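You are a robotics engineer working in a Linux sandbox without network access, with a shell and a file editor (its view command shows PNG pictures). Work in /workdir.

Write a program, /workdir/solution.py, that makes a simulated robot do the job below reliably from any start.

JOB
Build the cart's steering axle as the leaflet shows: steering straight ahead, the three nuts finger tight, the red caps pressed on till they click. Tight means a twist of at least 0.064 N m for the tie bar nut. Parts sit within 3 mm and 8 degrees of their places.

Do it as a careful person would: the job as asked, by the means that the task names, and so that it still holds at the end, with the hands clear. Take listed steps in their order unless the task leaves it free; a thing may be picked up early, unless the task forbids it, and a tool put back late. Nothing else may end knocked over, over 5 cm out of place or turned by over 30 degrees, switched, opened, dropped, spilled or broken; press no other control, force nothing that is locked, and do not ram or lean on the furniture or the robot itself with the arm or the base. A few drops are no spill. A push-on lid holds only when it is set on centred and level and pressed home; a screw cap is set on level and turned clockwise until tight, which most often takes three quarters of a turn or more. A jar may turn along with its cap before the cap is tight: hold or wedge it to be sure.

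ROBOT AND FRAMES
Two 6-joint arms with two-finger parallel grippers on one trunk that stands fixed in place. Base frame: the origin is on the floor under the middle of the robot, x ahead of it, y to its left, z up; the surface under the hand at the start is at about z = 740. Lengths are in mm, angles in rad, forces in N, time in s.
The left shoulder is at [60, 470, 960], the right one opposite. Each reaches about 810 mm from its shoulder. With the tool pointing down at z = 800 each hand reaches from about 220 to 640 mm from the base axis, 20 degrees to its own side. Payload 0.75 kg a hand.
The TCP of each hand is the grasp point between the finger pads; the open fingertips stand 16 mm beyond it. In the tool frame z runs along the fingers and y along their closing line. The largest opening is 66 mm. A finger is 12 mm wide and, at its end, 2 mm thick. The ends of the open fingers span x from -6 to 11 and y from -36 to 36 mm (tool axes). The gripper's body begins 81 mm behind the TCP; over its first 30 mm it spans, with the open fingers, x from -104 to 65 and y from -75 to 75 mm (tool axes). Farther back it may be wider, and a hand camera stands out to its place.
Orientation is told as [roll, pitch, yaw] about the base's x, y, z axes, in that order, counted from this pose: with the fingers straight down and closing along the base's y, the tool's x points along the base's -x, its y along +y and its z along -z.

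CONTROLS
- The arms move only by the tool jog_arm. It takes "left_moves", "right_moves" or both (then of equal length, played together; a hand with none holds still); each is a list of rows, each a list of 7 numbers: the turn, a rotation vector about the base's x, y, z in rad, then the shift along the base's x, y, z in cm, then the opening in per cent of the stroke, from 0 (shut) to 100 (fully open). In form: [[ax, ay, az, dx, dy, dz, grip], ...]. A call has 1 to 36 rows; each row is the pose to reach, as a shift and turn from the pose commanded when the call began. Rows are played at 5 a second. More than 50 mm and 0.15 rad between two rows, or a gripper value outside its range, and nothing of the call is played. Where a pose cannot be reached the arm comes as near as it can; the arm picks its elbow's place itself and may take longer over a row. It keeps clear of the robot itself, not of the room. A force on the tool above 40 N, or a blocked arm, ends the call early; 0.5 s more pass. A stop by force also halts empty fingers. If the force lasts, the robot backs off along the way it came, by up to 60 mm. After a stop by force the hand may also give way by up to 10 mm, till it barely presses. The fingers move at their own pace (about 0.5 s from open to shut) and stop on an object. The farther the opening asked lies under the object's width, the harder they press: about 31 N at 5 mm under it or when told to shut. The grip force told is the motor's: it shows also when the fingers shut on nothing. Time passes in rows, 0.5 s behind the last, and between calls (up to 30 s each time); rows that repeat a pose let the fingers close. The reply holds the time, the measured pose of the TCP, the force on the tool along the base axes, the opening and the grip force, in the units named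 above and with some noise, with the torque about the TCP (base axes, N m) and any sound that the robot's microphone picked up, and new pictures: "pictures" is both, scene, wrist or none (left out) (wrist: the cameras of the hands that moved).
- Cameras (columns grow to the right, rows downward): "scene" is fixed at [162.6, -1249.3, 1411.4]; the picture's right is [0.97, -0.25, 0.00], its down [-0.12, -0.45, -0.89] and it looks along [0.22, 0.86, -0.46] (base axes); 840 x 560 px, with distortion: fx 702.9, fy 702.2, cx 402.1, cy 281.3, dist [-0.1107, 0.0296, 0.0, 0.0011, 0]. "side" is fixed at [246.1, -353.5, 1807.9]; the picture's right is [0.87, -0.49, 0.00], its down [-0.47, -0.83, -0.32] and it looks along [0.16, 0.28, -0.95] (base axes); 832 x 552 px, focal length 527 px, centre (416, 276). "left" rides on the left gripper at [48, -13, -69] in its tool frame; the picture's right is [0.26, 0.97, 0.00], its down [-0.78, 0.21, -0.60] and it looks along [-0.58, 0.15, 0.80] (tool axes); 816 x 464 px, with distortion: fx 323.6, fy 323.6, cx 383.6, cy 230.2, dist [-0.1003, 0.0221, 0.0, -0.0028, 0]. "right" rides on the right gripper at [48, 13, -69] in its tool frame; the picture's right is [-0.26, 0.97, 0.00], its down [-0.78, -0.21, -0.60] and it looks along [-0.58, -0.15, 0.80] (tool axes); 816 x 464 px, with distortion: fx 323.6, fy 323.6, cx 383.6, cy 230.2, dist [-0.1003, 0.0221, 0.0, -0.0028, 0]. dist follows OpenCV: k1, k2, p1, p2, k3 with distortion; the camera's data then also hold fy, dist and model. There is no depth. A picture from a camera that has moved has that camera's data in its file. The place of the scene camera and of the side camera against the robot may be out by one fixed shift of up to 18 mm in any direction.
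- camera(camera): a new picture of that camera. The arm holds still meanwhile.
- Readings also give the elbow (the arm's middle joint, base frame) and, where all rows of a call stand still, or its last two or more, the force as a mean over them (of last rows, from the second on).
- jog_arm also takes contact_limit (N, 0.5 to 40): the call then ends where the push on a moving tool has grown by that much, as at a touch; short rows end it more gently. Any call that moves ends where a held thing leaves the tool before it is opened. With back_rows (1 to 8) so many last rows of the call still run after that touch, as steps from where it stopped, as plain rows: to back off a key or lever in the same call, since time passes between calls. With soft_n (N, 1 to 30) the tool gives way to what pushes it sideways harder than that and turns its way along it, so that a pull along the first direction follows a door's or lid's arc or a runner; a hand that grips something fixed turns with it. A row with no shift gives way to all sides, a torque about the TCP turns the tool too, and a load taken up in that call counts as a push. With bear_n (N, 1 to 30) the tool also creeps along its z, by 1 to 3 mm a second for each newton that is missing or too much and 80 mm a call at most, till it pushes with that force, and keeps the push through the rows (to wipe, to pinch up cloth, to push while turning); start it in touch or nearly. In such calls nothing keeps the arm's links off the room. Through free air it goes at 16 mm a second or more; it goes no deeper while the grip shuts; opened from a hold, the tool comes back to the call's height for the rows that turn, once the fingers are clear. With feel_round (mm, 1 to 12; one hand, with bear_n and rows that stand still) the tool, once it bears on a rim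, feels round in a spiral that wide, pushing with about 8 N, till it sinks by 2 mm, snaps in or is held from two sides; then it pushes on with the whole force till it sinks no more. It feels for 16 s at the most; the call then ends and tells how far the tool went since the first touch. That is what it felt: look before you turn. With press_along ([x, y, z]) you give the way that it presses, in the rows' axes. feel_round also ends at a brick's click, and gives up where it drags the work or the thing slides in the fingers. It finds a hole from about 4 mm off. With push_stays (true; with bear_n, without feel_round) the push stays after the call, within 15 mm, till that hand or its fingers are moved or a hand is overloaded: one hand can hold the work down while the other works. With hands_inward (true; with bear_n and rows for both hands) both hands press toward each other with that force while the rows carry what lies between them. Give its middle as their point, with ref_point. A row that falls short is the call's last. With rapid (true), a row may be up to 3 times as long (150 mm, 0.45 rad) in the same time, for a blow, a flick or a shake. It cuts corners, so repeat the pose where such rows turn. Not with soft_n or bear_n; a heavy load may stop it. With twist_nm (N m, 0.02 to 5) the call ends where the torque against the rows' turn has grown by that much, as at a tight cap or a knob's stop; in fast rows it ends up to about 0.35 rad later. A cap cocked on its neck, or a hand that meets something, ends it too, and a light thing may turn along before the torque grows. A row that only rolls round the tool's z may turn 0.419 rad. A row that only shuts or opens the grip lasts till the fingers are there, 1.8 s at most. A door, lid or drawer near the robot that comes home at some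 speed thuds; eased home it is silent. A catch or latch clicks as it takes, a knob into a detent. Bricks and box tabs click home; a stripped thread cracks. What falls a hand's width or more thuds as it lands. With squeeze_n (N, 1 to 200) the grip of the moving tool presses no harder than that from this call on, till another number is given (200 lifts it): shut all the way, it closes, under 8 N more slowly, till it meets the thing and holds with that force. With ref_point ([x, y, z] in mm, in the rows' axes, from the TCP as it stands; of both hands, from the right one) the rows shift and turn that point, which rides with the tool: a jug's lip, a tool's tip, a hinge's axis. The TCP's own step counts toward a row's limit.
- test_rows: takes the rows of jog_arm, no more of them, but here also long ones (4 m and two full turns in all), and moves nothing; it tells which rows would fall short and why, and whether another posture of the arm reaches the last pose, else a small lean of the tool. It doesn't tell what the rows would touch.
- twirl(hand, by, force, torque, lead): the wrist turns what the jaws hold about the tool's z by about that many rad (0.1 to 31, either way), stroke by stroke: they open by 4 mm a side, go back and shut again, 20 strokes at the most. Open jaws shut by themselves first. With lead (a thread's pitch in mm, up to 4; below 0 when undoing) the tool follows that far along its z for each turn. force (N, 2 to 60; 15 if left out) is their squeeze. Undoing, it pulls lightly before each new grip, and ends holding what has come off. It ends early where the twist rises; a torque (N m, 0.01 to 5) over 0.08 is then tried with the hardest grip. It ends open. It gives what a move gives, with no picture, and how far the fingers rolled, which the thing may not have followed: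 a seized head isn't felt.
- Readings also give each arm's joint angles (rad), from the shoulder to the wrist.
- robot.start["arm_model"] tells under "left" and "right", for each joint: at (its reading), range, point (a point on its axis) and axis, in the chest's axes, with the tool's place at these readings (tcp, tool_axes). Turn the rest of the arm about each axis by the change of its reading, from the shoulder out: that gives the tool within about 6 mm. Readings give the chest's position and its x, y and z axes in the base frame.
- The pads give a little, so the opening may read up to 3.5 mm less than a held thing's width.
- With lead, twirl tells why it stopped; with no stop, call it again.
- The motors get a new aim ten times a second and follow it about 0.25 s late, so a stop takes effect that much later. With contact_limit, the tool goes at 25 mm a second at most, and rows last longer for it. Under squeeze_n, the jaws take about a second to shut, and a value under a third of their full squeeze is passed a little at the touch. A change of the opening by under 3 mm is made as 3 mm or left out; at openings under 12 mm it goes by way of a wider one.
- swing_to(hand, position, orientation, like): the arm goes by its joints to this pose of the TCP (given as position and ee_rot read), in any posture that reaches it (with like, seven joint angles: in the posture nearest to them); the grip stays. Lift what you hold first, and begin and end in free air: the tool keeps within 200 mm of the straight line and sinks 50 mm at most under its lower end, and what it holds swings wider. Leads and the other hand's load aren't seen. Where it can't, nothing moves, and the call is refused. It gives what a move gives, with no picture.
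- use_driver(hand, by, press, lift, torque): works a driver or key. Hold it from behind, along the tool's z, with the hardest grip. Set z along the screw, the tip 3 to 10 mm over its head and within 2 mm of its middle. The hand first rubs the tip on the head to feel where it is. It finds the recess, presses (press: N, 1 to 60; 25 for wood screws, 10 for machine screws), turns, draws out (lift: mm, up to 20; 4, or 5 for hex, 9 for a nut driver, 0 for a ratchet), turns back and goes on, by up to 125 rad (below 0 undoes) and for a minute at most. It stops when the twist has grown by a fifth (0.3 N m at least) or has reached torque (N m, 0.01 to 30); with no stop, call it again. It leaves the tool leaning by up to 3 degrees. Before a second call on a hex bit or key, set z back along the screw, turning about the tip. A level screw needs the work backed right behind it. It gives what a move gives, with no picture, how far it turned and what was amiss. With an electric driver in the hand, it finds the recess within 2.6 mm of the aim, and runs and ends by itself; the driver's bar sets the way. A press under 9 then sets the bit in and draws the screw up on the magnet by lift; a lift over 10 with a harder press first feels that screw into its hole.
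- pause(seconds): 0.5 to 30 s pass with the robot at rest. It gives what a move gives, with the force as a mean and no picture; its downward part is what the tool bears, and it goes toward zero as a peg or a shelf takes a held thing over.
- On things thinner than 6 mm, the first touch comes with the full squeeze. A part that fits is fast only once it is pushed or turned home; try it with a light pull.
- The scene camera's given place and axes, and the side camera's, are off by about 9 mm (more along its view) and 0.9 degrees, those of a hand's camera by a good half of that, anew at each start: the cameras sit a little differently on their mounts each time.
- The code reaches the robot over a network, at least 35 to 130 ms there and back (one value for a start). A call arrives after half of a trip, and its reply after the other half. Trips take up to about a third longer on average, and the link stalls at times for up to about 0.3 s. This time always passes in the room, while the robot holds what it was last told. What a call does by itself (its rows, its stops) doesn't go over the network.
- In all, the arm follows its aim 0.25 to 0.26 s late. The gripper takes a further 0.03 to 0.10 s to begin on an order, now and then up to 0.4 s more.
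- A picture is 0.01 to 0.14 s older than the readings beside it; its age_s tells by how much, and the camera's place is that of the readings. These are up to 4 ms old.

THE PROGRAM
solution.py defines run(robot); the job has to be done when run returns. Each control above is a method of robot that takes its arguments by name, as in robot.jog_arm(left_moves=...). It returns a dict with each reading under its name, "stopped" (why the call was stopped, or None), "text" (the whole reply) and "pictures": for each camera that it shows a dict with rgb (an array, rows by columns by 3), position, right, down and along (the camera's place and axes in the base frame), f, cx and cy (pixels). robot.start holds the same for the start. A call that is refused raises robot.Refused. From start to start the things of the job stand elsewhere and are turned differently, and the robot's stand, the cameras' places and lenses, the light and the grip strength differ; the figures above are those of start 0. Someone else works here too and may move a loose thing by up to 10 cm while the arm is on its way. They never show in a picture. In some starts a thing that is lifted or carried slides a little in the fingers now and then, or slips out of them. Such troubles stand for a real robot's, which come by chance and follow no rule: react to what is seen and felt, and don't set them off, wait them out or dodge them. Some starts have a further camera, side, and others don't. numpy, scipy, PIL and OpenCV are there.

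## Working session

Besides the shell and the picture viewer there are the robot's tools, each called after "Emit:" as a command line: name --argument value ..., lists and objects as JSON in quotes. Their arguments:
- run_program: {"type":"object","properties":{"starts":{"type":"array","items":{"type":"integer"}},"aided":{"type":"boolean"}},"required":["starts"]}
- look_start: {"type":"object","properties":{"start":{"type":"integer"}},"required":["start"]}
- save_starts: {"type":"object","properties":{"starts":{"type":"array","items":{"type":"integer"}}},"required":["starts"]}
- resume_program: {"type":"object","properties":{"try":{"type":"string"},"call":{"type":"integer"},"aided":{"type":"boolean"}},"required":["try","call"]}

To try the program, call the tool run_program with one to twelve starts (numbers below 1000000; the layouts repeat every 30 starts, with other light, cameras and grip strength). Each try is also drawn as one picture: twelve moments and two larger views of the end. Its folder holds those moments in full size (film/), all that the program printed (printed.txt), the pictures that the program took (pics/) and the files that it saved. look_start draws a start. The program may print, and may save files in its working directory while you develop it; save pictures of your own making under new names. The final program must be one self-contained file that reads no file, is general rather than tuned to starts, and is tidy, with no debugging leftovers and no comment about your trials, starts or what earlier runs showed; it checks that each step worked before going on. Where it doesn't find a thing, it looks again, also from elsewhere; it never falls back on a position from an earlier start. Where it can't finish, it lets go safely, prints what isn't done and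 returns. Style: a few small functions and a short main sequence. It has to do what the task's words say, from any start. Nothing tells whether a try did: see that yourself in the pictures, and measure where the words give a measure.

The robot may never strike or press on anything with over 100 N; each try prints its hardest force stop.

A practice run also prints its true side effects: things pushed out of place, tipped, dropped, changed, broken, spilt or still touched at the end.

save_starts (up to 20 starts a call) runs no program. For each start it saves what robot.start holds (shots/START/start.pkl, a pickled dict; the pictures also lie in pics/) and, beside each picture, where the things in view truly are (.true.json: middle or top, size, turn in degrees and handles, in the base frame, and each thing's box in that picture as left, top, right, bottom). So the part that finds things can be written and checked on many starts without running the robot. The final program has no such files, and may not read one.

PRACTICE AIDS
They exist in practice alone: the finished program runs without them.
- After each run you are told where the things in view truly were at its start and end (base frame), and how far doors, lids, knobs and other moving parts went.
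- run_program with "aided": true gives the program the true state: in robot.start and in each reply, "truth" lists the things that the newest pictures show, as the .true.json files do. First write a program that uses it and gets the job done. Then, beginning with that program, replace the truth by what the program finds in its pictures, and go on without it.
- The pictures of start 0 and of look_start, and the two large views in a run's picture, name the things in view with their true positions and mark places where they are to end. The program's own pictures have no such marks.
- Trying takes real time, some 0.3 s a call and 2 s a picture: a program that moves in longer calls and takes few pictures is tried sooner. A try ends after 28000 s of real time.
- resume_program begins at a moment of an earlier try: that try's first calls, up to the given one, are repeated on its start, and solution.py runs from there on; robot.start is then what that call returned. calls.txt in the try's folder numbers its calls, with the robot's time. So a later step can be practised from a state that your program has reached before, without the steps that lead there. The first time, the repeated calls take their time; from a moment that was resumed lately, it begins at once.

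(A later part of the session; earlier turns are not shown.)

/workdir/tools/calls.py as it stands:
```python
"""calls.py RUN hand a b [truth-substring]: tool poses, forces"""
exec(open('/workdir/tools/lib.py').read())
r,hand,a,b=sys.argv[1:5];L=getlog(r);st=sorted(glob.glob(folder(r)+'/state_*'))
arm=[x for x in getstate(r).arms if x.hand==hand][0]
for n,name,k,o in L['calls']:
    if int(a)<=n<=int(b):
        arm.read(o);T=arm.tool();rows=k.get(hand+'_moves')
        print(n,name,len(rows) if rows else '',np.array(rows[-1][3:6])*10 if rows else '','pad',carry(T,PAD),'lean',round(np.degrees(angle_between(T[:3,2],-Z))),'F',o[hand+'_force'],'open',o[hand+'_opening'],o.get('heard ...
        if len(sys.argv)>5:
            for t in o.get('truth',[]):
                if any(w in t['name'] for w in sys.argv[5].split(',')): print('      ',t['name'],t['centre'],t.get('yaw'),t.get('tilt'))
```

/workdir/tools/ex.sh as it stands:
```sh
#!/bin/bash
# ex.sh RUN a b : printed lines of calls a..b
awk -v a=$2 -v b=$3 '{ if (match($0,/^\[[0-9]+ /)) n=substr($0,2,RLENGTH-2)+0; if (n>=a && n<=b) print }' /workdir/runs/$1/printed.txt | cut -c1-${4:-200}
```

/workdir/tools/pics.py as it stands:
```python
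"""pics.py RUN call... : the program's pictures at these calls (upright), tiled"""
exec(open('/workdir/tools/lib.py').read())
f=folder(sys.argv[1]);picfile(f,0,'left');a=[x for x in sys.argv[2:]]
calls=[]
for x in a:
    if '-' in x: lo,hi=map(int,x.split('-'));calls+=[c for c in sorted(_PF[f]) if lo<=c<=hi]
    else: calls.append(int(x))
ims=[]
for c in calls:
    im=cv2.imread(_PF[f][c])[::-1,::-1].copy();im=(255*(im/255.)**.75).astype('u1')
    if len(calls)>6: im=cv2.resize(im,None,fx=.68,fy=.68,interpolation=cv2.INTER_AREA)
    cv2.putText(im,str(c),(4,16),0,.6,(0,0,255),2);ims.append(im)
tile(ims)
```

View /workdir/v/a.png

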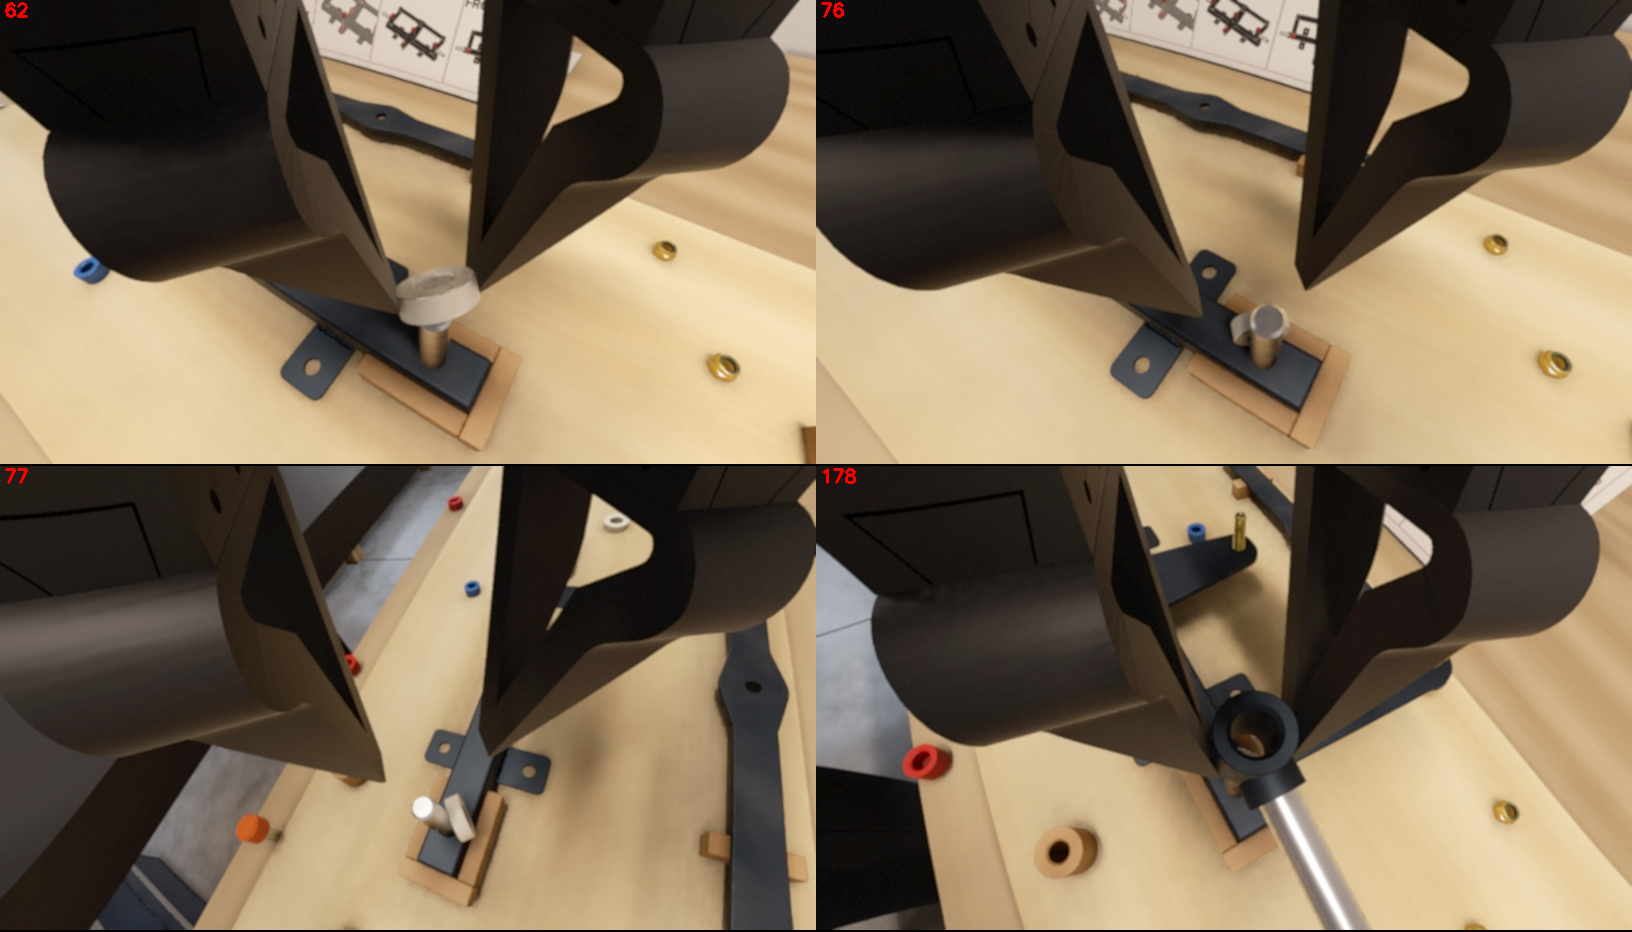

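```bash
cd /workdir; tools/ex.sh 029_start76 140 262 150 | grep -v "identify\|track beam"; python3 tools/calls.py 029_start76 right 158 168 yoke | cut -c1-170
```

```text
[141 365s] seat thrust collar 0.17 0.83 [-0.5   0.26  2.64]
[144 375s] examine spacer 0.68 [  8.01 188.5    5.09] moved [-0.08  0.31  0.14] tilt 0
[144 375s] plan left 0.7 True [105. 320.  -0.] tilt 0
[149 386s] at grasp [ 0.16  0.17  0.18 -0.19 -0.07 -0.08]
[150 388s] gripped [ 0.27  0.66 -0.12 -0.09 -0.07  0.21] 14.8 of 15.6
[151 389s] in hand 0.61 14.8 [-0.02 -0.33 -0.46] [0.11 2.47 0.02]
[154 395s] set down [ 0.11 -0.49  0.11  0.01 -0.2   0.26]
[157 400s] examine spacer 0.76 [105.54 319.22   5.05] moved [ 0.34  0.14 -0.48] tilt 0
[157 400s] MARK yoke
[160 413s] examine yoke 0.82 [  91.45 -432.67   13.93] moved [1.83 7.75 0.14] tilt 3
[160 413s] plan right 1.6 True [ 0.   0.  32.7] tilt 12
[164 419s] at grasp [ 4.44  0.25 18.32  0.02 -1.49 -0.51]
[165 420s] CALL jog_arm stopped in row 1 (right hand): the force on the tool passed its limit at 64 N (the readings are from after the stop); the comm
[166 421s] gripped [ 5.95 -6.04 16.07 -0.15 -1.74 -0.69] 17.4 of 21.6
Trying again, as the fingers have missed the yoke.
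[169 426s] MARK yoke
[171 432s] seek yoke [  91. -438.    0.]
[174 442s] examine yoke 0.88 [  92.32 -445.27   13.65] moved [-0.21 -0.02  0.1 ] tilt 6
[174 442s] plan right 2.1 True [ 0.   0.  32.7] tilt 10
[177 447s] at grasp [ 0.47 -0.58 -0.19  0.14 -0.27 -0.21]
[178 448s] gripped [-0.03 -0.88 -0.69  0.14 -0.27 -0.21] 21.6 of 21.6
[179 450s] in hand 0.91 21.6 [ 0.43 -0.24 -0.27] [-0.25 -0.49  0.17]
[181 455s] in hand 0.94 21.6 [ 0.11  0.16 -0.13] [-0.18  0.71 -0.33]
[183 457s] lined up [0. 0.] [ 0.49 -0.12 43.88 -0.41  0.22  0.16]
[184 458s] threading [ 0.63  0.45 34.61  0.54 -0.12 -0.15] rise 42 [1.0, 1.6, 5.2]
[185 460s] down 0 [ 1.37  1.15 33.25  0.96 -0.46 -0.27] [-8.3, -9.4, 13.4]
[186 461s] down 1 [ 1.83  1.57 32.7   0.83 -0.34 -0.4 ] [-11.3, -14.3, 13.2]
[187 462s] down 2 [ 2.76  1.99 32.65 -0.11 -1.69 -0.4 ] [-12.8, -15.6, 11.7]
[188 463s] down 3 [ 2.47  2.17 31.8   2.22 -1.55 -0.13] [-3.4, -2.3, 7.0]
[189 464s] down 4 [ 2.27  2.17 31.69  1.44  0.48 -0.08] [-10.6, -12.5, 10.4]
[190 466s] down 5 [ 2.5   2.   30.41 -0.2  -0.96 -0.27] [-9.6, -11.7, 10.4]
Trying again, as the yoke sticks on its pin.
[199 484s] set down [-1.61  0.16 -2.29 -0.04  0.47  0.17]
[202 488s] examine yoke 0.83 [ -99.05 -321.05   16.22] moved [ 2.46 -1.75  1.21] tilt 0
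[202 488s] MARK yoke
[205 500s] examine yoke 0.79 [ -98.6  -321.     15.84] moved [ 0.45  0.04 -0.38] tilt 0
[205 500s] plan right 1.4 True [ 0.   0.  32.7] tilt 15
[208 505s] at grasp [-0.11 -1.18 -1.37 -0.04  0.2  -0.14]
[209 506s] gripped [-0.01 -1.18 -1.47 -0.04  0.2  -0.14] 21.6 of 21.6
[210 508s] in hand 0.76 21.6 [ 0.05  0.56 -0.61] [-0.03 -0.06 -0.19]
[212 513s] in hand 0.68 21.6 [0.94 0.13 0.21] [-0.15  0.68 -0.04]
[216 518s] lined up [0. 0.] [ 0.45 -1.14 45.06 -0.04  0.02 -0.12]
[217 519s] threading [-0.07  0.7  41.13  0.52 -0.37  0.08] rise 42 [-0.5, -3.2, 3.0]
[219 521s] in hand 0.65 21.6 [-0.2   0.    0.02] [-0.25 -0.75 -0.13]
[220 523s] lined up [-1.5  -0.25] [-1.31  0.17 46.03  0.04 -0.19  0.24]
[221 524s] half in [-0.33  1.93 39.73  0.5  -0.18 -0.15] [-1.4, -1.3, 5.0]
[222 525s] threading [-0.27  2.34 36.01  0.54 -0.07 -0.01] rise 42 [-2.8, -4.2, 9.9]
[223 526s] down 0 [ 0.83  3.68 35.42  0.88 -0.35  0.26] [-7.3, -9.6, 16.1]
[224 527s] down 1 [ 0.94  4.05 34.76  1.1  -0.35  0.32] [-5.7, -5.9, 17.2]
[225 529s] down 2 [ 1.03  3.9  34.58 -0.02 -1.23  0.11] [-8.2, -10.4, 14.1]
[226 530s] down 3 [ 0.74  4.29 33.49  1.98 -1.21 -0.3 ] [-2.2, -3.9, 9.8]
[227 531s] down 4 [ 0.64  4.06 33.1   1.23  0.97  0.03] [-10.8, -14.3, 14.9]
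[228 532s] down 5 [ 0.86  4.01 32.35 -0.21 -0.51 -0.23] [-6.7, -8.7, 17.1]
Trying again, as the yoke sticks on its pin.
[237 550s] set down [-1.4  -0.22  0.02 -0.06  0.27 -0.13]
[240 555s] examine yoke 0.73 [-105.41 -318.96   16.21] moved [-3.14  1.39 -2.23] tilt 0
[240 555s] MARK yoke
[242 563s] examine yoke 0.83 [-105.39 -319.09   16.11] moved [ 0.01 -0.13 -0.1 ] tilt 0
[242 563s] plan right 1.9 True [ 0.   0.  32.7] tilt 7
[245 568s] at grasp [-0.59  0.87 -0.33  0.3  -0.11  0.19]
[246 570s] gripped [-0.86 -0.15 -0.75  0.21  0.02  0.18] 21.0 of 21.6
[247 572s] in hand 0.84 21.0 [-0.32  0.29 -0.11] [ 0.02 -1.45  0.25]
[249 577s] in hand 0.83 21.0 [ 0.32 -0.5   0.04] [-0.01  0.54 -0.02]
[253 581s] lined up [0. 0.] [-1.25 -0.71 43.86 -0.14  0.27  0.06]
[254 582s] threading [-0.07 -1.29 31.67  0.29 -0.17 -0.18] rise 42 [8.0, 9.0, -1.1]
[255 583s] down 0 [ 0.71 -0.03 25.8   0.37 -0.31 -0.07] [-1.3, -1.6, -1.2]
[256 584s] down 0 [ 0.44 -0.32 17.97  0.12 -0.37 -0.08] [-2.7, -3.4, -1.8]
[257 586s] down 0 [ 0.32 -0.63  9.5  -0.11 -0.09 -0.06] [-3.3, -3.9, -1.7]
[258 587s] down 0 [ 0.7  -0.15  7.04  0.04 -0.23 -0.18] [-0.3, -0.5, -1.6]
[259 588s] down 1 [ 0.59 -0.3   4.83 -0.07 -0.21 -0.18] [-0.7, -2.2, -1.1]
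[262 593s] track yoke 0.71 [ 0.06  0.25 -0.13] 0.2
[262 593s] seat yoke 0.69 0.78 [-0.01 -0.    0.01]
[262 593s] MARK right knuckle
158 jog_arm   pad [-129.81 -470.98  190.36] lean 1 F [0.0, -0.1, 0.0] open 31.9  
       steering yoke [518.0, -439.0, 766.0] 174.0 6
159 jog_arm 14 [227.48  30.06 -86.45] pad [  92.6  -442.17   98.36] lean 10 F [-4.6, -0.5, -0.1] open 31.9  
       steering yoke [518.0, -439.0, 766.0] 174.0 6
160 jog_arm 21 [ -3.58  -4.43 -37.97] pad [  91.88 -442.43   54.65] lean 12 F [3.5, -0.3, -2.3] open 52.1  
       steering yoke [518.0, -439.0, 766.0] 174.0 6
161 jog_arm 5 [ 2.4  10.62  2.04] pad [  90.74 -433.24   55.16] lean 11 F [-0.4, -0.6, -1.7] open 33.9  
       steering yoke [518.0, -439.0, 766.0] 174.0 6
162 jog_arm 4 [ -4.66  -2.58 -35.25] pad [  91.88 -433.37   34.72] lean 12 F [0.1, -0.2, 0.5] open 33.9  
       steering yoke [518.0, -439.0, 766.0] 174.0 6
163 jog_arm 3 [ -0.36  -0.92 -11.77] pad [  92.82 -433.32   33.14] lean 12 F [-12.1, 0.1, 22.5] open 34.4  
       steering yoke [518.0, -439.0, 766.0] 174.0 6
164 jog_arm 3 [-0.    0.06 -8.01] pad [  96.2  -433.45   33.22] lean 13 F [-13.3, -1.6, 29.1] open 34.7  
       steering yoke [518.0, -439.0, 766.0] 174.0 6
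165 jog_arm 4 [0. 0. 0.] pad [  97.99 -439.56   31.27] lean 13 F [0.6, 0.1, -0.7] open 17.4  stopped in row 1 (right hand): the force on the to
       steering yoke [520.0, -443.0, 766.0] 178.0 6
166 swing_to   pad [  97.78 -439.77   30.96] lean 13 F [-0.1, -0.2, 2.6] open 17.4  
       steering yoke [520.0, -443.0, 766.0] 178.0 6
167 jog_arm 2 [3.27 0.95 6.71] pad [  98.27 -442.16   32.26] lean 13 F [-2.3, 0.1, 3.5] open 4.2  
       steering yoke [520.0, -444.0, 766.0] 179.0 6
168 jog_arm 4 [0. 0. 0.] pad [  98.28 -440.41   32.17] lean 13 F [0.9, 0.2, 0.5] open 28.0  
       steering yoke [520.0, -445.0, 765.0] 178.0 6
```

```bash
cd /workdir; tools/ex.sh 029_start78 336 350 170;  python3 tools/calls.py 029_start78 right 340 347 | cut -c1-170; python3 tools/pics.py 029_start76 155-200
```

```text
[336 716s] lined up [-0.75 -2.  ] [-0.68 -0.71 14.15 -0.12  0.07 -0.1 ]
[337 718s] threading [ 2.08  1.15 14.02  0.7  -0.82 -0.16] rise 10 [-4.6, -2.1, 22.0]
[339 720s] in hand 0.85 20.8 [ 0.25 -0.03 -0.23] [-0.06  0.58 -0.  ]
[339 720s] track beam 0.44 [-0.21 -0.15  0.55] 0.0
[340 721s] lined up [-0.5 -2.5] [ 0.24 -2.77 14.29 -0.29  0.1  -0.22]
[341 722s] threading [ 2.82 -0.86 14.25  0.34 -0.69 -0.03] rise 10 [-5.2, -3.6, 22.3]
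Trying again, as the red cap does not go on its pin.
[345 728s] CALL jog_arm stopped in row 7 (right hand): the force on the tool passed its limit at 57 N (the readings are from after the stop); the commanded pose is now th
Trying again, as the right arm was stopped on its way.
340 jog_arm 2 [-1.85  0.59 -5.99] pad [   1.46 -143.05   82.33] lean 1 F [0.2, 0.6, 4.6] open 20.8  
341 jog_arm 3 [ -0.24   0.35 -11.56] pad [   3.99 -141.16   82.31] lean 2 F [-5.2, -3.6, 22.3] open 20.8  
342 jog_arm 3 [ 7.09  4.07 40.97] pad [   2.96 -141.83   94.69] lean 2 F [0.0, -0.4, -1.2] open 20.8  
343 jog_arm 3 [-0.13 -0.59 12.11] pad [   3.79 -140.64  108.17] lean 2 F [-0.4, 0.0, -2.8] open 20.8  
344 jog_arm 4 [0. 0. 0.] pad [   3.88 -140.53  108.57] lean 2 F [0.5, 0.6, -1.2] open 20.8  
345 jog_arm 7 [103.93 -21.16 -89.63] pad [  74.46 -138.38   54.55] lean 0 F [-1.8, 1.2, 4.8] open 20.8  stopped in row 7 (right hand): the force on the to
346 swing_to   pad [  73.29 -138.09   54.86] lean 1 F [-6.1, -4.5, 3.0] open 20.8  
347 jog_arm 3 [ 2.19  1.32 25.01] pad [  72.98 -137.36   63.82] lean 1 F [1.0, 0.1, -2.5] open 20.8  
```

```bash
cd /workdir && wc -l src/*.py
```

```text
   177 src/a_geometry.py
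   188 src/b_models.py
   155 src/c_view.py
   214 src/d_arm.py
    49 src/e_calibration.py
   428 src/f_finding.py
    88 src/g_moving.py
   221 src/h_planning.py
   432 src/i_actions.py
   175 src/j_fastening.py
   130 src/k_main.py
  2257 total
```

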